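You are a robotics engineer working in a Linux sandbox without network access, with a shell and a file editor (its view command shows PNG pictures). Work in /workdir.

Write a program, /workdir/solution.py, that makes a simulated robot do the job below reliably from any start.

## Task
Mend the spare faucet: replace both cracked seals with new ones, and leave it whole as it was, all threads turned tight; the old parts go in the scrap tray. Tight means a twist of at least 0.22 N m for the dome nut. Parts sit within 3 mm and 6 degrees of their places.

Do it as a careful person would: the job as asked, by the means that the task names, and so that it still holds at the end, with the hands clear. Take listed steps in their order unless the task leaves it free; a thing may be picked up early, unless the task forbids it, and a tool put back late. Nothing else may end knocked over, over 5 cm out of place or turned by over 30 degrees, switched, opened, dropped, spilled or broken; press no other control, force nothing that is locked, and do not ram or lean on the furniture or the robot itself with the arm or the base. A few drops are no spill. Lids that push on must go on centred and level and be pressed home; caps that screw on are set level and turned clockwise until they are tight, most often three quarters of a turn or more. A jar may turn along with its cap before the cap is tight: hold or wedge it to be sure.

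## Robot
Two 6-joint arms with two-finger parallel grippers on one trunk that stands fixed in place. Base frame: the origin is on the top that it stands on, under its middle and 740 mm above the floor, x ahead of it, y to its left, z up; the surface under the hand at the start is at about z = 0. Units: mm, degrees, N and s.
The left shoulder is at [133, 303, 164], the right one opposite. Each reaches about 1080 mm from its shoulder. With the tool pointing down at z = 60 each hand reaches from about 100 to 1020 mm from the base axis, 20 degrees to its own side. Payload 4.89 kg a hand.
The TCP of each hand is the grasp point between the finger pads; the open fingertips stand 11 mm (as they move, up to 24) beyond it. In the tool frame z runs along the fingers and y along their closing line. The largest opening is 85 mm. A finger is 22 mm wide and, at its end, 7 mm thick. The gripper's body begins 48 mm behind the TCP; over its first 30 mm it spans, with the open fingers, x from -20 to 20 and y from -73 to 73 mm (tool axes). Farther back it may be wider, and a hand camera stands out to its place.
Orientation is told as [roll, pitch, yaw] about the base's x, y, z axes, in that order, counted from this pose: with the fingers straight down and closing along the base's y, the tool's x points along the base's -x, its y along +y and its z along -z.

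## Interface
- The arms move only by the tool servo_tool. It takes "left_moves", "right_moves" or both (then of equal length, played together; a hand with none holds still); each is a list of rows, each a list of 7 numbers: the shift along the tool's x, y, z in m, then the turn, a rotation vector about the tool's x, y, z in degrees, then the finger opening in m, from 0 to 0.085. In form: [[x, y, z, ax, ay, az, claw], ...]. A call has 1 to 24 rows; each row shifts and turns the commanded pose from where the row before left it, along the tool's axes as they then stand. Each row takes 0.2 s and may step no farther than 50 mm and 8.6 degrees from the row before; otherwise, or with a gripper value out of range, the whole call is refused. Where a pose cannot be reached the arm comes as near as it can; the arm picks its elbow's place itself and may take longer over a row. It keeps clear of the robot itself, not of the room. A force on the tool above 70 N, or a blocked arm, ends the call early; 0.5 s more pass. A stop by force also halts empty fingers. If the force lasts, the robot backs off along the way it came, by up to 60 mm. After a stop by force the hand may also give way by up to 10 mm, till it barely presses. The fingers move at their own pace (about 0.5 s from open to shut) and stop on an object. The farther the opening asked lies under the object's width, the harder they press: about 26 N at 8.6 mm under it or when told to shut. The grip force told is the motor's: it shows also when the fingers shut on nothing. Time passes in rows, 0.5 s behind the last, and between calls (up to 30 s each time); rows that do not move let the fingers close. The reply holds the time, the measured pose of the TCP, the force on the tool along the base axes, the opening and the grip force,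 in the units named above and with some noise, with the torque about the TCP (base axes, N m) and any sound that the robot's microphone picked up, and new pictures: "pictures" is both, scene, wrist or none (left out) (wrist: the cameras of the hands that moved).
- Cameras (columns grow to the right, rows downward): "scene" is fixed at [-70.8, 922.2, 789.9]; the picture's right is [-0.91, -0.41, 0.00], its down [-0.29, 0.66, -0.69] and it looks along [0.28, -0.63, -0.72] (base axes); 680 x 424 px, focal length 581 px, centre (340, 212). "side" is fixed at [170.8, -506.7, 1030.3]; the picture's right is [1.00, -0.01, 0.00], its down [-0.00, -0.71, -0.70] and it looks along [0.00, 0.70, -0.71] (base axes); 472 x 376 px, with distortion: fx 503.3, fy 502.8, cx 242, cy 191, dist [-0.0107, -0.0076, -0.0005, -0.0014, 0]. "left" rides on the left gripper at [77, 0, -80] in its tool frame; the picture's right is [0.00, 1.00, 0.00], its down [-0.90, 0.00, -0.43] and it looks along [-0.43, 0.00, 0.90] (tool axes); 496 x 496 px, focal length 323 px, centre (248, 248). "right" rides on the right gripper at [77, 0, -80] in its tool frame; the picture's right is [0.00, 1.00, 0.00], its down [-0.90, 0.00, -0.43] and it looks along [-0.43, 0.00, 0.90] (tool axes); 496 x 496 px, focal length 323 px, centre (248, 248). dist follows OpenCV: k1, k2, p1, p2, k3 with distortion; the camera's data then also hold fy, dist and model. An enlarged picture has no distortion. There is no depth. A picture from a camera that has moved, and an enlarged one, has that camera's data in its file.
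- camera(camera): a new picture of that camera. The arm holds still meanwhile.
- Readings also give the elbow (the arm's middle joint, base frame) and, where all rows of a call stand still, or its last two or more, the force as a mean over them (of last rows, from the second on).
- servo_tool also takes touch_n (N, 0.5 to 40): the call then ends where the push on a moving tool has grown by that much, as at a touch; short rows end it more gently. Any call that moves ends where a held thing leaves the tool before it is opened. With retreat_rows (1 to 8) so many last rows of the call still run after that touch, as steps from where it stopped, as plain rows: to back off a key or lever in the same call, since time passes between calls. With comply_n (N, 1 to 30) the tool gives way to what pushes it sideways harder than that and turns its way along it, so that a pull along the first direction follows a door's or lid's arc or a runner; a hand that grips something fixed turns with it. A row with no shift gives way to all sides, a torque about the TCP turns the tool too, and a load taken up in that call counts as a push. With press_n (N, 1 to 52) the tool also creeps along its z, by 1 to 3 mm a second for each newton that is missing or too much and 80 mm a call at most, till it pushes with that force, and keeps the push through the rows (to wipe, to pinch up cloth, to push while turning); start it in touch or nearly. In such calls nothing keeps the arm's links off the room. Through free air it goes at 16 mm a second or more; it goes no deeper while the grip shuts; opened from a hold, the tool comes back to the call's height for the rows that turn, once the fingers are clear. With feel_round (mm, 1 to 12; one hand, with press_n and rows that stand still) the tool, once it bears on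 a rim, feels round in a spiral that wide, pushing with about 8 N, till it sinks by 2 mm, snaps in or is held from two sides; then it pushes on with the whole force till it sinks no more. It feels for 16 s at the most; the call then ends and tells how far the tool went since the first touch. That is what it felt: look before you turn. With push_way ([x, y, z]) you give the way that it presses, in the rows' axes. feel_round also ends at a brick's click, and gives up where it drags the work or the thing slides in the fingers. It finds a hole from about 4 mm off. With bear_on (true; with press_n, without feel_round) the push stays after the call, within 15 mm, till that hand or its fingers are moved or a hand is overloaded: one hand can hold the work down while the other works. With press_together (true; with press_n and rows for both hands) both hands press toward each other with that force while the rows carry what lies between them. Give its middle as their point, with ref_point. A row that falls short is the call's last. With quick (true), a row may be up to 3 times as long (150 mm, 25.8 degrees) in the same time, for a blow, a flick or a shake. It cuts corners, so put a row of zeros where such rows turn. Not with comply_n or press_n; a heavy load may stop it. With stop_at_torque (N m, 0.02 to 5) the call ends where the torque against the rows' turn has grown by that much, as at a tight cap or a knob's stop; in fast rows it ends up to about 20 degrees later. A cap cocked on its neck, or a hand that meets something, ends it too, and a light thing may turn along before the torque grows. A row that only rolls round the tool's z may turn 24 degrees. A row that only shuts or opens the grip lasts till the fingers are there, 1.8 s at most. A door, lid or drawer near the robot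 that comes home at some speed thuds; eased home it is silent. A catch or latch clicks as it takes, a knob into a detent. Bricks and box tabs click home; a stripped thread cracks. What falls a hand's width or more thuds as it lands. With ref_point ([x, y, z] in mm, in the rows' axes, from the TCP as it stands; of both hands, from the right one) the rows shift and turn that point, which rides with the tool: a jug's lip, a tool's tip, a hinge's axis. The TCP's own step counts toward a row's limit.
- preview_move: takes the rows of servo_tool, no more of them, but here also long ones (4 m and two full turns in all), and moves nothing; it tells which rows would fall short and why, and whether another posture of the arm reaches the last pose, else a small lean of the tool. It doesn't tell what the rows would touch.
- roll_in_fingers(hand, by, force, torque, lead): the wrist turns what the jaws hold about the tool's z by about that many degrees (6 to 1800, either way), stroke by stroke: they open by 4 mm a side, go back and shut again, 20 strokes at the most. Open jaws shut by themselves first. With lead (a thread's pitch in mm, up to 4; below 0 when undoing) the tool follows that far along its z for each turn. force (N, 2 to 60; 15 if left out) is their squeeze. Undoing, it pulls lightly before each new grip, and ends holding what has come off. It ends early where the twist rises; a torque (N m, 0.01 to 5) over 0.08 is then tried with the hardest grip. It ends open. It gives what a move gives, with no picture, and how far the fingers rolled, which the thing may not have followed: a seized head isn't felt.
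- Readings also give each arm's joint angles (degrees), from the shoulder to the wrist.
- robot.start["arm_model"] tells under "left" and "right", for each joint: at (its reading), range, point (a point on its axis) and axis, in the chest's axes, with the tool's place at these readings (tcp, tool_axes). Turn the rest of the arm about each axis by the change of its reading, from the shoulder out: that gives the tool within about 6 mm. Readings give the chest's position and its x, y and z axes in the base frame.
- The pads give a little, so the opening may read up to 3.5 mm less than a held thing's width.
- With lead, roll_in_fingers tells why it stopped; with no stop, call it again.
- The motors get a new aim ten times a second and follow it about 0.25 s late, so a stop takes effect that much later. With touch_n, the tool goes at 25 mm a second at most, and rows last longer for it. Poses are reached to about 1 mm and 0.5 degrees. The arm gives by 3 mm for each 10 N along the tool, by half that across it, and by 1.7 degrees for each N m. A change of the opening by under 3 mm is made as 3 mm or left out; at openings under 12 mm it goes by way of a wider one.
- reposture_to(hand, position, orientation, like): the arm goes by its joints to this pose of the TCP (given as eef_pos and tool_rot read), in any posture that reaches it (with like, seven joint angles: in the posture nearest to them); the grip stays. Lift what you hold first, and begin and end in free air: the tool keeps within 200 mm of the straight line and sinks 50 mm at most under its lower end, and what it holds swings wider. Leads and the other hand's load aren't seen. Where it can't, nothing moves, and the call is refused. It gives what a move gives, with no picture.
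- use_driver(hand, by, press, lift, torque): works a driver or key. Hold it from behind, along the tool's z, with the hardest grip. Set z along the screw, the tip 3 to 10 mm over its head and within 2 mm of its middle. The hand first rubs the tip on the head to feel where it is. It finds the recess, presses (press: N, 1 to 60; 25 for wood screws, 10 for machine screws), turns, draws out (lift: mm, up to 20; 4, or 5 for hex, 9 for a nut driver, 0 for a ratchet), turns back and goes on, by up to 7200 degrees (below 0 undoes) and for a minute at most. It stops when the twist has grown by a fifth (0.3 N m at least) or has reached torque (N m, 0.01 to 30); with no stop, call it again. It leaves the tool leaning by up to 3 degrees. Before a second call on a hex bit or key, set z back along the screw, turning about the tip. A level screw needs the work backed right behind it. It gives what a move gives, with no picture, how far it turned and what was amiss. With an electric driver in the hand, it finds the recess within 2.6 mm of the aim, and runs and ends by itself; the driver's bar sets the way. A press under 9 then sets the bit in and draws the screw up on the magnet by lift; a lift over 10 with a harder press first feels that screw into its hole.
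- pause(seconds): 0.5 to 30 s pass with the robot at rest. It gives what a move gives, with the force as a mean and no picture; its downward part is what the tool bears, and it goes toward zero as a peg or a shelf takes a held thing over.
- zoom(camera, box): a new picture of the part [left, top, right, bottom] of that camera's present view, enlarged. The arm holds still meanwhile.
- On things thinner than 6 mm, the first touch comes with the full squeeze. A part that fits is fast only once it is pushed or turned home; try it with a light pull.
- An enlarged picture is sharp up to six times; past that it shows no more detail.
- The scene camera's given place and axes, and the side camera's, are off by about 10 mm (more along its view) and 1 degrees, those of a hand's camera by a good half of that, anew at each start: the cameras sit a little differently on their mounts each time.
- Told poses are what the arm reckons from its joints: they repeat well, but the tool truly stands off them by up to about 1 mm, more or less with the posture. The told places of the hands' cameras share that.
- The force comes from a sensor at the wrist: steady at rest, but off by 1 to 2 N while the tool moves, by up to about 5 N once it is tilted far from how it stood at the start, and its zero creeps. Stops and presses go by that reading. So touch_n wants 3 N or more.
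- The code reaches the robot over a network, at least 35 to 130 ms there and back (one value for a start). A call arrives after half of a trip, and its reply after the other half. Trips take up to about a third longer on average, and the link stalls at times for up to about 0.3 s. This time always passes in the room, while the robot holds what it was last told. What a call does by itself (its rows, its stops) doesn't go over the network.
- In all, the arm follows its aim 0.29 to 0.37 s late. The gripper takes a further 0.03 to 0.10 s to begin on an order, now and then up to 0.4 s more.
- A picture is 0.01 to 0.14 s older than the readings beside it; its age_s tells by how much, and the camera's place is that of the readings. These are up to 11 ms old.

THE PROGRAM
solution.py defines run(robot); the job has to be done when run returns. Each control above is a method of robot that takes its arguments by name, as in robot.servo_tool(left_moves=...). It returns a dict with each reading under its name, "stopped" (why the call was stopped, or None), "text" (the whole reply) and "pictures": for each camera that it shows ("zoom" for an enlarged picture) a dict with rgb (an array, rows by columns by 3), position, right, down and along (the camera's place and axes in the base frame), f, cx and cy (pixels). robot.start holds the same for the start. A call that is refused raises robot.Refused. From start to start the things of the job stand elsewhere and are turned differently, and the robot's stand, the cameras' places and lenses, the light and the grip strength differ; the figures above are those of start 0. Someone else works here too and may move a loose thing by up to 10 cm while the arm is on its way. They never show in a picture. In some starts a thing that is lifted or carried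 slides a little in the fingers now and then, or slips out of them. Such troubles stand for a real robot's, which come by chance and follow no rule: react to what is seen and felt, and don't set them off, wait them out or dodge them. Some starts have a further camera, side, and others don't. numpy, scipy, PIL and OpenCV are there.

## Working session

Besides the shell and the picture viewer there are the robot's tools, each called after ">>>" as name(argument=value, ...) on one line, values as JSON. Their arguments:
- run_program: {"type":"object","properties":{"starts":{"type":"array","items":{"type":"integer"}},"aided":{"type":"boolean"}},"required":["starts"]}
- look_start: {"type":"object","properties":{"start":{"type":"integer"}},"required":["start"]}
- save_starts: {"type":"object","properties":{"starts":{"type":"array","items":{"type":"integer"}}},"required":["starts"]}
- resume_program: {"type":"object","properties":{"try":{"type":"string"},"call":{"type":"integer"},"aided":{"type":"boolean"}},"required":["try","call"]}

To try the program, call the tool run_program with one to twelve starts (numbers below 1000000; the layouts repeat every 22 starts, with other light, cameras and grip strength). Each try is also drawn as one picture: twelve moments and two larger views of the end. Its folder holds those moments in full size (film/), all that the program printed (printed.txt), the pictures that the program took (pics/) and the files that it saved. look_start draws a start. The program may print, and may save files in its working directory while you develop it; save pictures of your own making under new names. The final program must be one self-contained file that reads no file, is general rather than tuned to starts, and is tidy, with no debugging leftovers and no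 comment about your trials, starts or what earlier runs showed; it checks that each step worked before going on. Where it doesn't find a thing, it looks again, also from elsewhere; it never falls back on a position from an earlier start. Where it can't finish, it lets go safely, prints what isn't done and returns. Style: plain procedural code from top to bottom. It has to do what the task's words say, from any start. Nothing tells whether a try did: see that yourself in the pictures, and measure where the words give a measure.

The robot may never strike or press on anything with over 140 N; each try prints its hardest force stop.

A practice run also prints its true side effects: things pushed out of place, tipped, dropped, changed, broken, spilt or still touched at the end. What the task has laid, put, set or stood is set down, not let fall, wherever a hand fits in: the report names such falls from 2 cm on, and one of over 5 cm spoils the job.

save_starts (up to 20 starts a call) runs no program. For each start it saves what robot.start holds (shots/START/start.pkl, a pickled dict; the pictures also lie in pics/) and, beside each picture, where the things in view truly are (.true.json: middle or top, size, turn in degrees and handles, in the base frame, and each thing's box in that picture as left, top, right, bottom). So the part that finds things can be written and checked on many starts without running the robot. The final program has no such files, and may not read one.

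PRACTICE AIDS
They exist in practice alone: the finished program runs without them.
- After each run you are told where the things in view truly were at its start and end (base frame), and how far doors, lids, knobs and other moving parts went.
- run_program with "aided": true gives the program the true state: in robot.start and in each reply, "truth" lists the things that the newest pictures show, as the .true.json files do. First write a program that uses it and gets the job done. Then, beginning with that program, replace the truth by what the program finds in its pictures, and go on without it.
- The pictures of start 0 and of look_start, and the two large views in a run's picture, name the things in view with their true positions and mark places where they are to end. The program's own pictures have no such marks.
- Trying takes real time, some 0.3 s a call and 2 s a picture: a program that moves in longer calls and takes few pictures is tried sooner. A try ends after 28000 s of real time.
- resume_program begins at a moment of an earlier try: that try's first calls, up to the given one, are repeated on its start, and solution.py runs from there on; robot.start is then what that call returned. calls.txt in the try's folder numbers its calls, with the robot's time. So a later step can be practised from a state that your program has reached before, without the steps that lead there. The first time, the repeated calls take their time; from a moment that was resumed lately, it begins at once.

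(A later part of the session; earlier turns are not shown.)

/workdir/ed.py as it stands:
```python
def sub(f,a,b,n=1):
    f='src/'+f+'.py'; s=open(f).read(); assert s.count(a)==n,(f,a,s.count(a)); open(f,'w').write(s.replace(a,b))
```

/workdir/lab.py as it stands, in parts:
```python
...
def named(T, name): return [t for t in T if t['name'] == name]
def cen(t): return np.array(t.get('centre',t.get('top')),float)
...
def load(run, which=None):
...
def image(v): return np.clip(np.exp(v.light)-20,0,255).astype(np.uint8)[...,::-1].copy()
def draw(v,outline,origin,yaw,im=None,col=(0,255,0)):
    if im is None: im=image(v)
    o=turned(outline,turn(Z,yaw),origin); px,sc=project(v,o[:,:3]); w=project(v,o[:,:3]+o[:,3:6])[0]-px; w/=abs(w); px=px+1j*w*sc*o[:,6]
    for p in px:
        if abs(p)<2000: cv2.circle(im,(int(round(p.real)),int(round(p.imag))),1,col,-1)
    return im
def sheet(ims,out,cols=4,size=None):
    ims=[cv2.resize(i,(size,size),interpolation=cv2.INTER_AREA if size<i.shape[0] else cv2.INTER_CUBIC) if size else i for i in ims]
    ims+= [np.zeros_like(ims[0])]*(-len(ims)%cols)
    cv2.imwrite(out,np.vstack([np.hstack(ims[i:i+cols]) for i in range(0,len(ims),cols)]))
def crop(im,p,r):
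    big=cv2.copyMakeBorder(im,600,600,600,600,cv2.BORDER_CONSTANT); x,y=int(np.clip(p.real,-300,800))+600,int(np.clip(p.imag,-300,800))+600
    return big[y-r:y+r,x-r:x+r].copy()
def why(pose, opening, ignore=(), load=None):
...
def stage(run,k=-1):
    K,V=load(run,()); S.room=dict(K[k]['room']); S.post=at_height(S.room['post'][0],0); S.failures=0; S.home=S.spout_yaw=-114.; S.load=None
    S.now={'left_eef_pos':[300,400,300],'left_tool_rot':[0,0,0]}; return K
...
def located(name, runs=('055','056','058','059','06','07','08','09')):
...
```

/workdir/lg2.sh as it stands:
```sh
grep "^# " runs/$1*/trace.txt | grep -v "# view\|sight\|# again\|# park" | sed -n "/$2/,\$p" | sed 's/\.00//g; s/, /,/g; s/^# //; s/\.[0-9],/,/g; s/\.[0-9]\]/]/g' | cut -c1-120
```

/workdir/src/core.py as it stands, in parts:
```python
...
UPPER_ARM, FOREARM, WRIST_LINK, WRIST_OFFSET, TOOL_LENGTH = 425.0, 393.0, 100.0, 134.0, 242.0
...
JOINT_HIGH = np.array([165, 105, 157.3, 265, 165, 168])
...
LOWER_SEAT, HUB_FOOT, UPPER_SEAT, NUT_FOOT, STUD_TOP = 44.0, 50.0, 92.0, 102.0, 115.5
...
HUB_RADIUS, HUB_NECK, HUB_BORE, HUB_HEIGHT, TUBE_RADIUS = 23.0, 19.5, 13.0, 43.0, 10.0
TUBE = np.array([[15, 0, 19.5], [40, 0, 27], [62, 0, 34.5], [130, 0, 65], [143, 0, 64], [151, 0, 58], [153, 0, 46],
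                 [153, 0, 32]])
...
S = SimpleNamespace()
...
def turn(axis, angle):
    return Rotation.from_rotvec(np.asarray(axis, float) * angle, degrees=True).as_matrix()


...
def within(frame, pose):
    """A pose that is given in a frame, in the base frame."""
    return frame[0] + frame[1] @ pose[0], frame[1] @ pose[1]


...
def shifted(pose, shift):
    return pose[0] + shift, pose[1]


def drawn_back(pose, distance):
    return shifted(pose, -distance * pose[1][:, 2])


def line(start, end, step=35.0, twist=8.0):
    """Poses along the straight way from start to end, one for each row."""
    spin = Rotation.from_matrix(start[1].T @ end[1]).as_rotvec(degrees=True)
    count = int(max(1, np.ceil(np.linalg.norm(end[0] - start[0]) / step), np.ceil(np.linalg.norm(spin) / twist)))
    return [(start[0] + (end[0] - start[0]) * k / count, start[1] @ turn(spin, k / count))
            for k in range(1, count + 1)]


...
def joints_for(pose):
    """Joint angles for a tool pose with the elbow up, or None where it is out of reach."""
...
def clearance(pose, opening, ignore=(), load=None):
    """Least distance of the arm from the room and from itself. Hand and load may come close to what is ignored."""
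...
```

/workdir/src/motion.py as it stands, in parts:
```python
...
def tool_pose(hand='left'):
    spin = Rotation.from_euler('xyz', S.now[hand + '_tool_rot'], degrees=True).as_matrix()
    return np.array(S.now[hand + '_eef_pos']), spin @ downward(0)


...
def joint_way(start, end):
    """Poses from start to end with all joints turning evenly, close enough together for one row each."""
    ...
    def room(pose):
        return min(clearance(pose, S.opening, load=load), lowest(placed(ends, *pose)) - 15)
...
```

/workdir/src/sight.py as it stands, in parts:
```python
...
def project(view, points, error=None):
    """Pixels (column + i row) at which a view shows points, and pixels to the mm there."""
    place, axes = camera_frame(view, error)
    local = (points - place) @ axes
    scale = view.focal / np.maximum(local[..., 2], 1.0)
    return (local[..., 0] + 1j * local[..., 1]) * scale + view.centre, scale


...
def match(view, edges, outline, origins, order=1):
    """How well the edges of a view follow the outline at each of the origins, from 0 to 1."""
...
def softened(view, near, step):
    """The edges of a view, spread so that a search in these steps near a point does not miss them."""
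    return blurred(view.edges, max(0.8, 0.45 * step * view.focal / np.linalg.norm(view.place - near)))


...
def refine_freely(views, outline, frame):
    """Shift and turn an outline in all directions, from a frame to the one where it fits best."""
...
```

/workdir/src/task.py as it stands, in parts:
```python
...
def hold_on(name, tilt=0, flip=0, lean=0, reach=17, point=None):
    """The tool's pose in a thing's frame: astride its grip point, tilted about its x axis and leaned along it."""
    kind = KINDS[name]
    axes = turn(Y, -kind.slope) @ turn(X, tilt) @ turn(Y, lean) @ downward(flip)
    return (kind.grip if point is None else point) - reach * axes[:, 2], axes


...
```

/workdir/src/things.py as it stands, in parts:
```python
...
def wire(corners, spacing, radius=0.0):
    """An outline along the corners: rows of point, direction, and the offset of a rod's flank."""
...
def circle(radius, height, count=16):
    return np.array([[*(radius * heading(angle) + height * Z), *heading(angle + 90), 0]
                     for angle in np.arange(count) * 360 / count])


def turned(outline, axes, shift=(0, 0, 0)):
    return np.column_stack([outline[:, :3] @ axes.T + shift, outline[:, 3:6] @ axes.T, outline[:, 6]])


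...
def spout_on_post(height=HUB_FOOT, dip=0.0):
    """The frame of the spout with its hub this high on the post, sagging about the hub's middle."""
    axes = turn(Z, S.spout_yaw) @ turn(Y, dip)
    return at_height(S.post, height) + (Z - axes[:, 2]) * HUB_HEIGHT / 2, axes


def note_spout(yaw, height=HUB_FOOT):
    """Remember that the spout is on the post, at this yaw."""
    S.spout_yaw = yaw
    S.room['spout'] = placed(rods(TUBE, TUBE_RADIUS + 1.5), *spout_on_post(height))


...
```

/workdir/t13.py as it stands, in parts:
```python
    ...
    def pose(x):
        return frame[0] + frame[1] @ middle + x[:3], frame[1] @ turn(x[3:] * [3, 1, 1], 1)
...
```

```bash
cd /workdir; cat lab.py; sh lg2.sh 082_start148 "== drop" | head -90
```

```text
import pickle, sys, glob, json, time, os
from PIL import Image
for f in ('core','things','motion','sight','task'): exec(open(f'src/{f}.py').read())
np.set_printoptions(precision=1, suppress=True, linewidth=200)
def log(*a): pass
def trace(o): pass
def named(T, name): return [t for t in T if t['name'] == name]
def cen(t): return np.array(t.get('centre',t.get('top')),float)
def run_dir(k): return sorted(glob.glob(f'runs/{k}*'))
def load(run, which=None):
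    K=pickle.load(open(f'{run}/views.pkl','rb')); S.mount_error=K[-1]['mount']; S.shoulder=np.array([60,420,164.1]); S.room=K[-1]['room']
    F=[f for f in sorted(glob.glob(f'{run}/pics/*_left.png'), key=lambda f:int(os.path.basename(f).split('_')[0])) if not f.endswith('/000_left.png')]
    if len(F)>len(K):
        P=[np.array(json.load(open(f[:-4]+'.json'))['position']) for f in F]; G=[]; j=0
        for k in K:
            while np.abs(P[j]-k['picture']['position']).max()>0.15: j+=1
            G.append(F[j]); j+=1
        F=G
    V=[]
    for i,(k,f) in enumerate(zip(K,F)):
        k['file']=f
        if which is None or i in which:
            k['picture']['rgb']=np.array(Image.open(f).convert('RGB')); V.append(view_of(k['picture'],k['pose'],k['opening']))
        else: V.append(None)
    return K,V
def image(v): return np.clip(np.exp(v.light)-20,0,255).astype(np.uint8)[...,::-1].copy()
def draw(v,outline,origin,yaw,im=None,col=(0,255,0)):
    if im is None: im=image(v)
    o=turned(outline,turn(Z,yaw),origin); px,sc=project(v,o[:,:3]); w=project(v,o[:,:3]+o[:,3:6])[0]-px; w/=abs(w); px=px+1j*w*sc*o[:,6]
    for p in px:
        if abs(p)<2000: cv2.circle(im,(int(round(p.real)),int(round(p.imag))),1,col,-1)
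    return im
def sheet(ims,out,cols=4,size=None):
    ims=[cv2.resize(i,(size,size),interpolation=cv2.INTER_AREA if size<i.shape[0] else cv2.INTER_CUBIC) if size else i for i in ims]
    ims+= [np.zeros_like(ims[0])]*(-len(ims)%cols)
    cv2.imwrite(out,np.vstack([np.hstack(ims[i:i+cols]) for i in range(0,len(ims),cols)]))
def crop(im,p,r):
    big=cv2.copyMakeBorder(im,600,600,600,600,cv2.BORDER_CONSTANT); x,y=int(np.clip(p.real,-300,800))+600,int(np.clip(p.imag,-300,800))+600
    return big[y-r:y+r,x-r:x+r].copy()
def why(pose, opening, ignore=(), load=None):
    joints = joints_for(pose)
    if joints is None: return 'noIK'
    near, arm = arm_shape(joints)
    fingers, hand = (placed(shape, *pose) for shape in hand_shape(opening))
    moving = np.vstack([fingers, hand] + ([] if load is None else [placed(load, *pose)]))
    d={'self':gap(moving, near) - 24,'table':(hand[:, 2] - hand[:, 3]).min()}
    for name, shape in S.room.items():
        for part,b in (('shoulder',arm[:2]),('upper',arm[2:13]),('far',arm[13:])): d[name+'/'+part]=gap(b,shape)
        if name not in ignore: d[name+'/hand']=gap(moving,shape)
    return [(k,round(v)) for k,v in sorted(d.items(),key=lambda kv:kv[1])[:3]], round(joints[0])
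def stage(run,k=-1):
    K,V=load(run,()); S.room=dict(K[k]['room']); S.post=at_height(S.room['post'][0],0); S.failures=0; S.home=S.spout_yaw=-114.; S.load=None
    S.now={'left_eef_pos':[300,400,300],'left_tool_rot':[0,0,0]}; return K
def truth_of(start):
    T={}
    for f in sorted(glob.glob(f'shots/{start}/pics/*.true.json')):
        for t in json.load(open(f))['things']:
            if t['name']=='leaflet' and cen(t)[1]<0: continue
            T.setdefault((t['name'],tuple(np.round(cen(t)[:2]/20))),t)
    return list(T.values())
def stage_truth(start, shift=(0,0,0)):
    T=truth_of(start); S.room={}; S.places=defaultdict(list); S.shoulder=np.array([60,420,164.1]); note_surroundings()
    S.post=at_height(cen(named(T,'dome nut')[0]),0); note_faucet(S.post,Y); S.failures=0; S.home=-114.; S.load=None; note_spout(-114.)
    l=min(named(T,'leaflet'),key=lambda t:flat_distance(cen(t),S.post)); corners=at_height(cen(l),0)+shift+LEAFLET@turn(Z,l['yaw']).T
    S.room['leaflet'] = np.vstack([balls(foot, top, 14, 20) for foot, top in zip(np.linspace(corners[0], corners[1], 22), np.linspace(corners[3], corners[2], 22))])
    t=named(T,'fix scrap')[0]; note_loose('tray',at_height(cen(t),0),t['yaw'])
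    S.now={'left_eef_pos':[300,400,300],'left_tool_rot':[0,0,0]}; return T
def located(name, runs=('055','056','058','059','06','07','08','09')):
    out=[]
    for run in sorted(r for p in runs for r in run_dir(p)):
        if not os.path.exists(run+'/trace.txt') or not os.path.exists(run+'/views.pkl'): continue
        views=[]
        for l in open(run+'/trace.txt'):
            if l.startswith('# view'): views.append(int(l.split()[2]))
            if l.startswith('# located '+name): out.append((run,views[-3:]))
    return out
TRUE_NAMES = {'new seal': 'seal', 'old seal': 'cracked seal', 'nut': 'dome nut', 'spout': 'swivel spout', 'tray': 'fix scrap'}
== drop 128 0 371.40
located spout [385,745,0] 361.35 0 0.58 [TRUE,[463,747,28],0,13]
TROUBLE the spout is not in the fingers [295,485,169]
== drop 128 1 409
spout [-44,22] 50 0.26
fallen [0.57,[253,499,64],[-6,18,99]] [TRUE,[316,454,38],-6,100]
fallen close 0.54 [253,499,67] [-5,18,99] [TRUE,[316,454,38],-6,100]
laid at -0.53
== drop 135 0 475.90
located spout [347,857,0] -1.18 94 0.50 [TRUE,[418,817,17],-1,94]
roll over [32,0,-1.18,0]
laid at 4.64
located spout [385,745,0] 2.32 0 0.56 [TRUE,[463,749,28],2,13]
TROUBLE the spout is not in the fingers [283,487,176]
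== drop 135 1 554.80
spout [60,2] 53 0.19
fallen [0.35,[256,445,41],[59,16,-28]] [TRUE,[310,456,40],-4,175]
fallen close 0.34 [254,448,38] [63,8,-20] [TRUE,[310,456,40],-4,175]
TROUBLE the spout is nowhere to be seen [100,27,264]
== drop 135 2 947
spout [104,2] 56 0.16
fallen [0.37,[260,450,45],[60,8,-29]] [TRUE,[310,456,40],-4,175]
fallen close 0.35 [252,447,37] [63,10,-19] [TRUE,[310,456,40],-4,175]
TROUBLE the spout is nowhere to be seen [63,254,323]
== drop 135 3 1345
spout [60,2] 53 0.16
fallen [0.36,[229,441,39],[-17,-3,-91]] [TRUE,[310,456,40],-4,175]
fallen close 0.20 [235,440,82] [-9,3,-128] [TRUE,[310,456,40],-4,175]
located spout [301,446,0] 84.80 0 0.47 [TRUE,[310,456,40],-4,175]
== drop 145 0 1598.70
TROUBLE the spout is nowhere to be seen [100,27,263]
== drop 145 1 2096.90
spout [63,2] 53 0.19
fallen [0.38,[232,468,51],[20,20,74]] [TRUE,[310,456,40],-4,175]
fallen close 0.35 [234,480,61] [17,26,87] [TRUE,[310,456,40],-4,175]
located spout [402,453,0] 176.03 0 0.38 [TRUE,[310,456,40],-4,175]
== drop 125 0 2179.80
located spout [401,454,0] 177.55 0 0.39 [TRUE,[310,456,40],-4,175]
laid at -0.19
located spout [557,684,0] 150.01 0 0.50 [TRUE,[483,724,23],148,167]
TROUBLE the spout is not in the fingers [290,477,166]
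== drop 125 1 2313.20
spout [-48,22] 59 0.26
fallen [0.43,[284,475,24],[-45,10,4]] [TRUE,[336,418,39],-43,176]
fallen close 0.45 [272,482,42] [-41,31,3] [TRUE,[336,418,39],-43,176]
located spout [418,340,0] 131.01 0 0.38 [TRUE,[336,418,39],-43,176]
== drop 140 0 2544.30
located spout [406,357,0] 138.04 0 0.40 [TRUE,[336,418,39],-43,176]
laid at 0.21
located spout [561,689,0] 153.11 0 0.50 [TRUE,[485,725,23],152,168]
TROUBLE the spout is not in the fingers [305,494,180]
== drop 140 1 2652.90
spout [-67,2] 59 0.20
fallen [0.26,[420,470,26],[86,-1,-111]] [TRUE,[385,532,17],-75,94]
located spout [403,612,0] 285.04 94 0.47 [TRUE,[385,532,17],-75,94]
== drop 126 0 2698.30
located spout [403,612,0] 285.08 94 0.50 [TRUE,[385,532,17],-75,94]
roll over [32,-15,285.08,180]
laid at 4.17
located spout [370,723,0] 60.89 0 0.49 [TRUE,[408,791,28],60,13]
TROUBLE the spout is not in the fingers [284,480,166]
== drop 126 1 2780
spout [-46,2] 50 0.20
fallen [0.37,[261,454,39],[60,6,-28]] [TRUE,[306,445,41],-15,169]
fallen close 0.33 [257,455,40] [62,6,-24] [TRUE,[306,445,41],-15,169]
TROUBLE the spout is nowhere to be seen [87,171,323]
== drop 126 2 3243.20
spout [-42,22] 53 0.19
fallen [0.36,[255,450,32],[59,11,-26]] [TRUE,[306,445,41],-15,169]
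fallen close 0.32 [255,454,39] [62,8,-21] [TRUE,[306,445,41],-15,169]
located spout [396,426,0] 169.17 0 0.38 [TRUE,[306,445,41],-15,169]
```

```bash
cd /workdir; cat > t19.py <<'E'
exec(open('lab.py').read())
K=stage('runs/082_start149')
print(S.room.keys(), S.post)
S.opening=44
S.now={'left_eef_pos':[273.3,338.5,230.1],'left_tool_rot':[-0.3,-12.1,-179.9]}
start=tool_pose(); print(joints_for(start), why(start,44))
S.lift_yaw=-85; note_spout(-85)
for lean in (24,13):
  S.spout_hold=hold_on('spout',lean=lean,reach=9)
  goal=drawn_back(within(spout_on_post(HUB_FOOT,2),S.spout_hold),70); print(joints_for(goal), why(goal,44))
  for height, slant in product((0, 120, 170, 220, 280, 340, 420), (False, True)):
    tops = [shifted(pose, (-pose[1][:, 2] if slant else Z) * max(0, height - pose[0][2])) for pose in (start, goal)]
    way = joint_way(*tops)
    if way is None: print(height,slant,'none',[joints_for(t) for t in tops]); continue
    way = line(start, tops[0]) + way + line(tops[1], goal)
    c=[clearance(p,44) for p in way]; i=int(np.argmin(c)); print(height,slant,round(c[i]),i,len(way),way[i][0],why(way[i],44))
E
python t19.py; grep -n "swivel" runs/082_start149/trace.txt
```

```text
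dict_keys(['walls', 'mast', 'faucet', 'post', 'leaflet', 'tray', 'spout', 'nut']) [255.2 619.8   0. ]
None noIK
[ -68.   -41.2  143.8  104.4   90.9 -153. ] ([('post/hand', 37), ('spout/hand', 44), ('spout/shoulder', 47)], -68)
0 False none [None, array([ -68. ,  -41.2,  143.8,  104.4,   90.9, -153. ])]
0 True none [None, array([ -68. ,  -41.2,  143.8,  104.4,   90.9, -153. ])]
120 False none [None, array([ -68. ,  -41.2,  143.8,  104.4,   90.9, -153. ])]
120 True none [None, array([ -68. ,  -41.2,  143.8,  104.4,   90.9, -153. ])]
170 False none [None, array([ -68. ,  -41.7,  142.3,  102.5,   90.9, -153. ])]
170 True none [None, array([ -67.9,  -41.7,  142.4,  102.4,   90.9, -153. ])]
220 False none [None, array([ -68. ,  -42.8,  135.3,   94.3,   90.9, -153. ])]
220 True none [None, array([ -67.7,  -43.1,  135.4,   94.1,   90.9, -152.7])]
280 False none [None, array([ -68. ,  -42.5,  126.5,   85.7,   90.9, -153. ])]
280 True none [None, array([ -67.4,  -42.9,  126.6,   85.4,   90.9, -152.5])]
340 False none [None, array([ -68. ,  -40.9,  117.1,   78.1,   90.9, -153. ])]
340 True none [None, array([ -67.2,  -41.4,  117.3,   77.7,   90.9, -152.2])]
420 False none [None, array([ -68. ,  -37.2,  103.8,   68.4,   90.9, -153. ])]
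420 True none [None, array([ -66.8,  -37.9,  104. ,   67.9,   90.9, -151.8])]
[ -74.3  -33.   139.    97.6   86.8 -159.6] ([('post/hand', 28), ('spout/shoulder', 34), ('spout/hand', 49)], -74)
0 False none [None, array([ -74.3,  -33. ,  139. ,   97.6,   86.8, -159.6])]
0 True none [None, array([ -74.3,  -33. ,  139. ,   97.6,   86.8, -159.6])]
120 False none [None, array([ -74.3,  -33. ,  139. ,   97.6,   86.8, -159.6])]
120 True none [None, array([ -74.3,  -33. ,  139. ,   97.6,   86.8, -159.6])]
170 False none [None, array([ -74.3,  -33.6,  137.5,   95.4,   86.8, -159.6])]
170 True none [None, array([ -74.5,  -33.4,  137.4,   95.6,   86.9, -159.7])]
220 False none [None, array([ -74.3,  -35.2,  130.7,   87.1,   86.8, -159.6])]
220 True none [None, array([ -75.1,  -33.9,  130.3,   87.9,   86.9, -160.3])]
280 False none [None, array([ -74.3,  -35.4,  122. ,   78.2,   86.8, -159.6])]
280 True none [None, array([ -75.8,  -33.1,  121.3,   79.7,   87.1, -161. ])]
340 False none [None, array([ -74.3,  -34.2,  112.8,   70.1,   86.8, -159.6])]
340 True none [None, array([ -76.5,  -31.2,  111.8,   72.1,   87.2, -161.7])]
420 False none [None, array([ -74.3,  -31. ,   99.3,   59.9,   86.8, -159.6])]
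420 True none [None, array([ -77.3,  -27.1,   98. ,   62.4,   87.3, -162.5])]
64:# swivel -114 -114 [-8, -8, 180] 20.03
105:# == swivel the spout aside 0 121.90
106:# swivel -114.07 -84.07 [-8, 0, 180] 17.53
114:# swivelled -84.29 [-0.9, 0.9, -0.7]
```

```bash
cd /workdir; cat >> t19.py <<'E'
JOINT_LOW=JOINT_LOW-50; JOINT_HIGH=JOINT_HIGH+50
print('free',joints_for(start))
S.now={'left_eef_pos':[252.2,338.4,33.0],'left_tool_rot':[-0.3,-12.1,-179.9]}; print(joints_for(tool_pose()))
S.now={'left_eef_pos':[262.2,338.9,81.8],'left_tool_rot':[-0.3,-12.1,-179.9]}; print(joints_for(tool_pose()))
import pickle
st=pickle.load(open(sorted(glob.glob('shots/*/start.pkl'))[0],'rb')); print(st['arm_model']['left'])
E
python t19.py | tail -4
```

```text
free [-11.6 -35.7 128.9  81.4  92.7 168.8]
[-12.7 -23.7 155.8 120.3  92.9 167.7]
[-12.2 -29.5 149.3 108.   92.8 168.1]
{'at': [-31.77, -8.56, 0.0, 102.77, 94.14, 90.09, -31.74], 'range': [[-170.0, 170.0], [-95.0, 112.0], [0.0, 0.0], [2.0, 164.0], [-66.0, 273.0], [-170.0, 170.0], [-175.0, 175.0]], 'point': [[60.0, 420.0, 0.0], [132.7, 302.7, 0.0], [132.7, 302.7, 0.0], [9.9, 380.7, 420.3], [342.3, 586.6, 391.5], [409.1, 478.6, 391.5], [494.0, 531.4, 291.4]], 'axis': [[0.0, 0.0, -1.0], [-0.5266, 0.8501, 0.0], [0.0, 0.0, 0.0], [-0.5266, 0.8501, 0.0], [0.5266, -0.8501, 0.0], [0.8501, 0.5266, -0.0012], [0.0019, -0.0007, 1.0]], 'slides': [False, False, False, False, False, False, False], 'tcp': [493.7, 531.5, 149.4], 'tool_axes': [[-1.0, -0.0007, 0.0019], [-0.0007, 1.0, 0.0007], [-0.0019, 0.0007, -1.0]]}
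```

```bash
cd /workdir; for r in runs/0[4-7]*; do [ -f $r/trace.txt ] || continue; if grep -q "== drop" $r/trace.txt; then continue; fi; if grep -q "== put the spout on" $r/trace.txt; then echo -n "."; fi; grep -H "TROUBLE.*not in the fingers" $r/trace.txt | sed 's/runs.//; s/trace.txt:# TROUBLE//; s/is not in the fingers//'; done
```

```text
..........................070_start127/ the nut  [435.2, 669.0, 24.9]
..072_start133/ the new seal  [226.2, 8.0, 74.0]
072_start133/ the nut  [344.8, 693.5, 133.8]
..072_start135/ the nut  [399.8, 687.8, 149.9]
..072_start137/ the new seal  [100.2, 156.8, 27.7]
....072_start141/ the new seal  [585.6, 710.5, 74.7]
....074_start145/ the nut  [385.7, 668.1, 99.0]
074_start145/ the nut  [406.3, 637.0, 72.5]
.074_start146/ the new seal  [211.8, 193.7, 24.5]
.074_start147/ the spout  [290.6, 485.4, 163.1]
..074_start149/ the spout  [434.1, 818.9, 77.3]
076_start143/ the spout  [283.3, 930.4, 84.1]
078_start148/ the spout  [432.8, 772.3, 36.1]
078_start148/ the spout  [398.7, 679.2, 36.3]
078_start148/ the spout  [397.6, 678.9, 37.2]
078_start148/ the spout  [398.5, 678.5, 36.9]
078_start148/ the spout  [410.7, 683.8, 36.6]
```

```bash
cd /workdir; cat > /tmp/e.py <<'E'
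import sys; sys.path.insert(0,'/workdir')
from ed import sub
sub('core','''def joints_for(pose):
    """Joint angles for a tool pose with the elbow up, or None where it is out of reach."""''','''def joints_for(pose, slack=JOINT_SLACK):
    """Joint angles for a tool pose with the elbow up, or None where it is out of reach."""''')
sub('core','if radius < WRIST_OFFSET + 25:','if radius < WRIST_OFFSET + 25 - 3 * slack:')
sub('core','return joints if np.all(joints > JOINT_LOW) and np.all(joints < JOINT_HIGH) else None','return joints if np.all(joints > JOINT_LOW - slack) and np.all(joints < JOINT_HIGH + slack) else None')
sub('core','''def clearance(pose, opening, ignore=(), load=None):''','''def clearance(pose, opening, ignore=(), load=None, slack=0.0):''')
sub('core','''    joints = joints_for(pose)
    if joints is None:
        return -100.0''','''    joints = joints_for(pose, slack)
    if joints is None:
        return -100.0''')
sub('core','''# The arm: link lengths, sideways offset of the wrist, and the hand camera in the tool frame.''','''# The arm: its links, the joints' ranges for working poses, how far beyond them it may go on the way between such
# poses, and the hand camera in the tool frame.''')
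sub('core','''JOINT_HIGH = np.array([165, 105, 157.3, 265, 165, 168])
''','''JOINT_HIGH = np.array([165, 105, 157.3, 265, 165, 168])
JOINT_SLACK = 4.0
''')
sub('motion','min(clearance(pose, S.opening, load=load), lowest','min(clearance(pose, S.opening, (), load, JOINT_SLACK), lowest')
sub('sight','''        joints = joints_for(pose)
        if joints is None or -joints[0] > swing''','''        joints = joints_for(pose, 0)
        if joints is None or -joints[0] > swing''')
E
python /tmp/e.py; grep -n "joints_for" src/*.py | cut -c1-150
cat > t20.py <<'E'
exec(open('lab.py').read())
run='runs/082_start148'
L=located('spout',('082_start148',)); print(L)
K,V=load(run,set(i for _,v in L for i in v))
ims=[]
for _,v in L:
    T=named(K[v[-1]]['truth'],'swivel spout')
    if T and abs(T[0].get('tilt',0))>150:
        print(v,T[0]['centre'],T[0]['yaw'],T[0]['tilt'])
        for i in v[-2:]:
            ims.append(crop(image(V[i]),project(V[i],cen(T[0]))[0],150))
sheet(ims,'o.png',4)
E
python t20.py
```

```text
src/core.py:156:def joints_for(pose, slack=JOINT_SLACK):
src/core.py:209:    joints = joints_for(pose, slack)
src/core.py:221:    joints = joints_for(pose)
src/motion.py:112:    first, last = joints_for(start), joints_for(end)
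src/motion.py:192:    joints, usual = np.delete(S.now['left_joint angles'], 2), joints_for(tool_pose())
src/sight.py:45:    joints, (tips, body) = joints_for(pose), hand_shape(opening)
src/sight.py:92:        joints = joints_for(pose, 0)
[('runs/082_start148', [19, 20, 21]), ('runs/082_start148', [29, 30, 31]), ('runs/082_start148', [32, 33, 34]), ('runs/082_start148', [193, 194, 195]), ('runs/082_start148', [278, 279, 280]), ('runs/082_start148', [281, 282, 283]), ('runs/082_start148', [293, 294, 295]), ('runs/082_start148', [329, 330, 331]), ('runs/082_start148', [332, 333, 334]), ('runs/082_start148', [338, 339, 340]), ('runs/082_start148', [346, 347, 348]), ('runs/082_start148', [349, 350, 351]), ('runs/082_start148', [352, 353, 354]), ('runs/082_start148', [453, 454, 455])]
[193, 194, 195] [310.0, 456.0, 40.0] -4.0 175
[278, 279, 280] [310.0, 456.0, 40.0] -4.0 175
[281, 282, 283] [310.0, 456.0, 40.0] -4.0 175
[293, 294, 295] [483.0, 724.0, 23.0] 148.0 167
[329, 330, 331] [336.0, 418.0, 39.0] -43.0 176
[332, 333, 334] [336.0, 418.0, 39.0] -43.0 176
[338, 339, 340] [485.0, 725.0, 23.0] 152.0 168
[453, 454, 455] [306.0, 445.0, 41.0] -15.0 169
```

View /workdir/o.png

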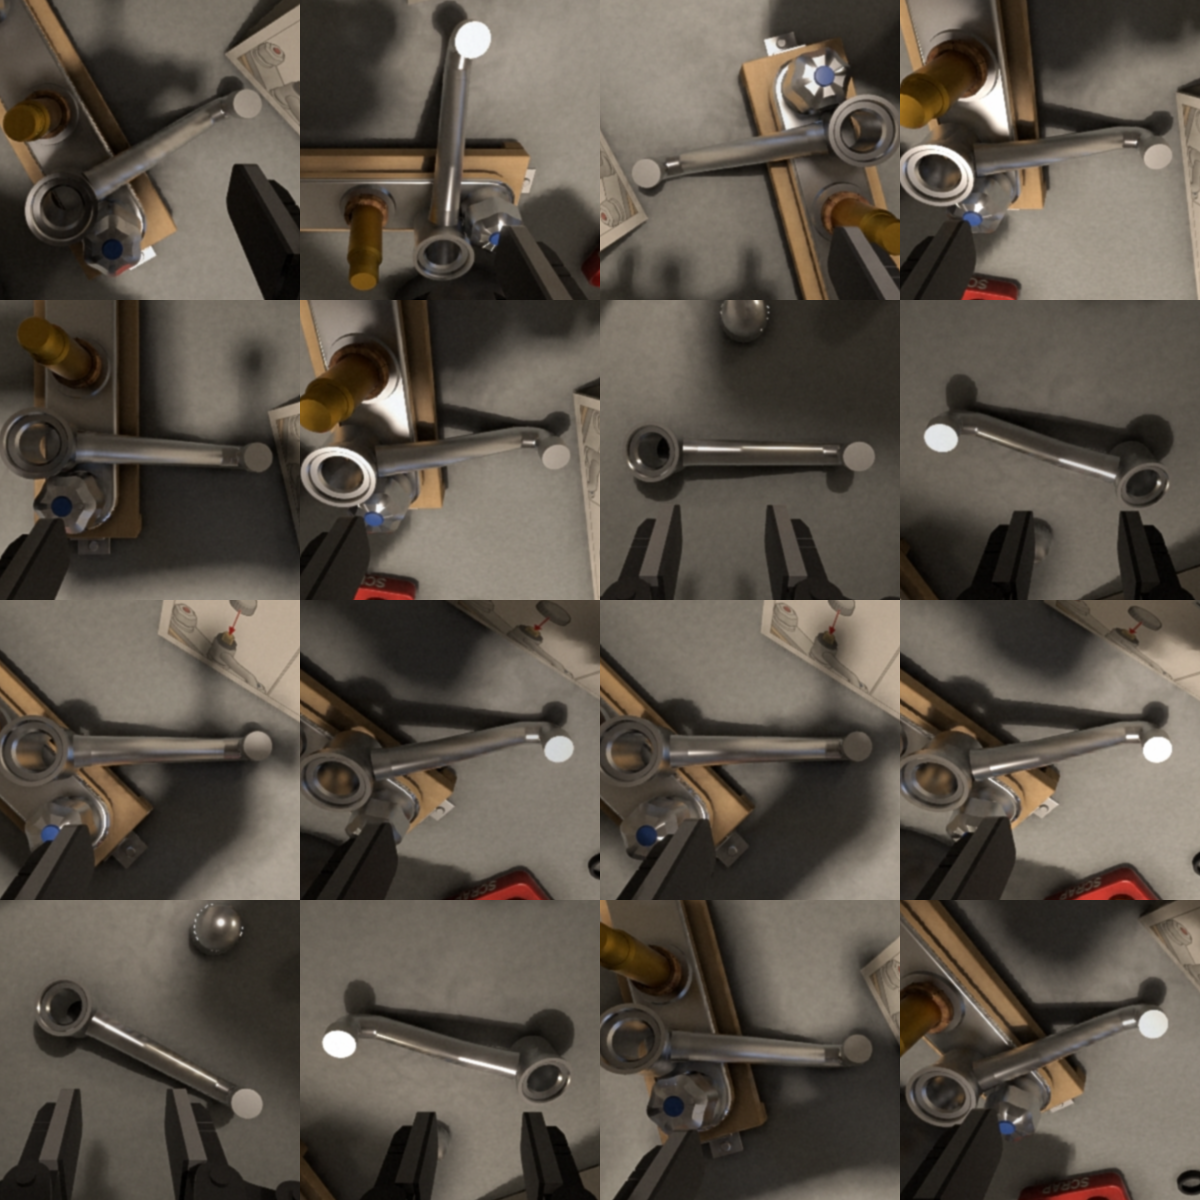

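```bash
cd /workdir; cat > t21.py <<'E'
exec(open('lab.py').read())
run='runs/082_start148'
sets=[[294,295],[339,340],[194,195],[330,331],[454,455]]
K,V=load(run,set(i for v in sets for i in v))
streaks = [wire(TUBE[1:4], 14, offset) for offset in (1.5, 6.5, TUBE_RADIUS)]
def outl(x=153,z=32,r=11.5): return np.vstack([*streaks,circle(HUB_RADIUS,0),circle(HUB_BORE,0),turned(circle(r,0),np.eye(3),[x,0,z])])
ims=[]
for v in sets:
    T=named(K[v[-1]]['truth'],'swivel spout')[0]; views=[V[i] for i in v]
    axes=turn(Z,T['yaw'])@turn(Y,-(180-T['tilt']) if T['centre'][2]<30 else 5)@turn(X,180)
    org=cen(T)-axes@[71,0,37]
    f=refine_freely(views,outl(),(org,axes)); f=refine_freely(views,outl(),f.frame)
    print(v,round(f.score,2),f.frame[0],Rotation.from_matrix(f.frame[1]).as_euler('ZYX',degrees=True))
    fields=[softened(w,org,1.5) for w in views]
    def sc(o): return np.mean([match(w,e,turned(o,f.frame[1]),f.frame[0]) for w,e in zip(views,fields)])
    print('  outlet',max((round(sc(turned(circle(r,0),np.eye(3),[x,0,z])),2),x,z,r) for x in range(147,160) for z in range(22,40) for r in (10,11,12,13)))
    print('  rings',[(r,round(sc(circle(r,0)),2)) for r in (12,13,14,17,18,19,20,22,23,24)])
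    print('  streak',[(r,round(sc(wire(TUBE[1:4],14,r)),2)) for r in (0,1.5,3,5,6.5,8,10,11)])
    for w in views: ims.append(crop(draw(w,turned(outl(),f.frame[1]),f.frame[0],0),project(w,cen(T))[0],150))
sheet(ims,'o.png',4)
E
python t21.py
```

```text
[294, 295] 0.58 [548.9 684.6  37.6] [148.7 -15.1 177.8]
  outlet (np.float64(0.8), 153, 31, 11)
  rings [(12, np.float64(0.36)), (13, np.float64(0.59)), (14, np.float64(0.64)), (17, np.float64(0.35)), (18, np.float64(0.37)), (19, np.float64(0.43)), (20, np.float64(0.46)), (22, np.float64(0.44)), (23, np.float64(0.41)), (24, np.float64(0.34))]
  streak [(0, np.float64(0.34)), (1.5, np.float64(0.38)), (3, np.float64(0.44)), (5, np.float64(0.61)), (6.5, np.float64(0.8)), (8, np.float64(0.77)), (10, np.float64(0.62)), (11, np.float64(0.59))]
[339, 340] 0.59 [552.5 689.   37.5] [152.  -15.4 179.1]
  outlet (np.float64(0.87), 153, 32, 11)
  rings [(12, np.float64(0.42)), (13, np.float64(0.64)), (14, np.float64(0.66)), (17, np.float64(0.32)), (18, np.float64(0.38)), (19, np.float64(0.49)), (20, np.float64(0.53)), (22, np.float64(0.46)), (23, np.float64(0.39)), (24, np.float64(0.32))]
  streak [(0, np.float64(0.6)), (1.5, np.float64(0.59)), (3, np.float64(0.55)), (5, np.float64(0.57)), (6.5, np.float64(0.52)), (8, np.float64(0.63)), (10, np.float64(0.64)), (11, np.float64(0.49))]
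[194, 195] 0.57 [240.3 461.7  76.8] [ -3.8   1.7 179. ]
  outlet (np.float64(0.74), 153, 31, 11)
  rings [(12, np.float64(0.46)), (13, np.float64(0.7)), (14, np.float64(0.66)), (17, np.float64(0.23)), (18, np.float64(0.28)), (19, np.float64(0.4)), (20, np.float64(0.45)), (22, np.float64(0.47)), (23, np.float64(0.49)), (24, np.float64(0.38))]
  streak [(0, np.float64(0.7)), (1.5, np.float64(0.6)), (3, np.float64(0.4)), (5, np.float64(0.35)), (6.5, np.float64(0.48)), (8, np.float64(0.53)), (10, np.float64(0.6)), (11, np.float64(0.45))]
[330, 331] 0.58 [285.3 467.1  74.8] [-42.8   0.4 177.9]
  outlet (np.float64(0.81), 153, 31, 11)
  rings [(12, np.float64(0.29)), (13, np.float64(0.49)), (14, np.float64(0.55)), (17, np.float64(0.33)), (18, np.float64(0.36)), (19, np.float64(0.49)), (20, np.float64(0.58)), (22, np.float64(0.55)), (23, np.float64(0.56)), (24, np.float64(0.51))]
  streak [(0, np.float64(0.47)), (1.5, np.float64(0.49)), (3, np.float64(0.52)), (5, np.float64(0.48)), (6.5, np.float64(0.57)), (8, np.float64(0.64)), (10, np.float64(0.75)), (11, np.float64(0.59))]
[454, 455] 0.54 [241.4 468.8  78.8] [-14.8   3.  170.7]
  outlet (np.float64(0.8), 152, 30, 11)
  rings [(12, np.float64(0.31)), (13, np.float64(0.59)), (14, np.float64(0.56)), (17, np.float64(0.38)), (18, np.float64(0.39)), (19, np.float64(0.42)), (20, np.float64(0.49)), (22, np.float64(0.5)), (23, np.float64(0.39)), (24, np.float64(0.26))]
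  streak [(0, np.float64(0.33)), (1.5, np.float64(0.37)), (3, np.float64(0.46)), (5, np.float64(0.56)), (6.5, np.float64(0.53)), (8, np.float64(0.55)), (10, np.float64(0.76)), (11, np.float64(0.59))]
```

```bash
cd /workdir; cat > t21.py <<'E'
exec(open('lab.py').read())
run='runs/082_start148'
sets=[[294,295],[339,340]]
K,V=load(run,set(i for v in sets for i in v))
streaks = [wire(TUBE[1:4], 14, offset) for offset in (1.5, 6.5, TUBE_RADIUS)]
ims=[]
for v in sets:
    T=named(K[v[-1]]['truth'],'swivel spout')[0]; views=[V[i] for i in v]
    axes=turn(Z,T['yaw'])@turn(Y,-12.7)@turn(X,180)
    org=cen(T)-axes@[71.2,0,39.3]; print(org)
    fields=[softened(w,org,1.5) for w in views]
    def sc(o): return float(np.mean([match(w,e,turned(o,axes),org) for w,e in zip(views,fields)]))
    print('  outlet',max((round(sc(turned(circle(r,0),np.eye(3),[x,y,z])),2),x,y,z,r) for x in range(147,160) for y in (-2,-1,0,1,2) for z in range(22,44,1) for r in (11,)))
    for r in (13,14,17,20,23): print('  ring',r,max((round(sc(turned(circle(r,0),np.eye(3),[x,y,z])),2),x,y,z) for x in range(-3,4) for y in (-2,-1,0,1,2) for z in range(-4,14)))
    o=np.vstack([*streaks,circle(HUB_RADIUS,0),circle(HUB_BORE,0),turned(circle(11,0),np.eye(3),[153,0,32])])
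    for w in views: ims.append(crop(draw(w,turned(o,axes),org,0),project(w,cen(T))[0],140))
sheet(ims,'o.png',2,520)
E
python t21.py
```

```text
[549.2 682.6  45.7]
  outlet (0.83, 153, 1, 32, 11)
  ring 13 (0.66, 1, 2, 7)
  ring 14 (0.64, 1, 2, 7)
  ring 17 (0.57, -2, 2, 4)
  ring 20 (0.56, -1, 2, 6)
  ring 23 (0.42, -1, 2, 6)
[554.  688.3  45.7]
  outlet (0.87, 154, 1, 33, 11)
  ring 13 (0.69, 2, 1, 6)
  ring 14 (0.66, 2, 1, 7)
  ring 17 (0.62, 1, -2, 4)
  ring 20 (0.64, 2, 2, 4)
  ring 23 (0.5, 0, 2, 4)
```

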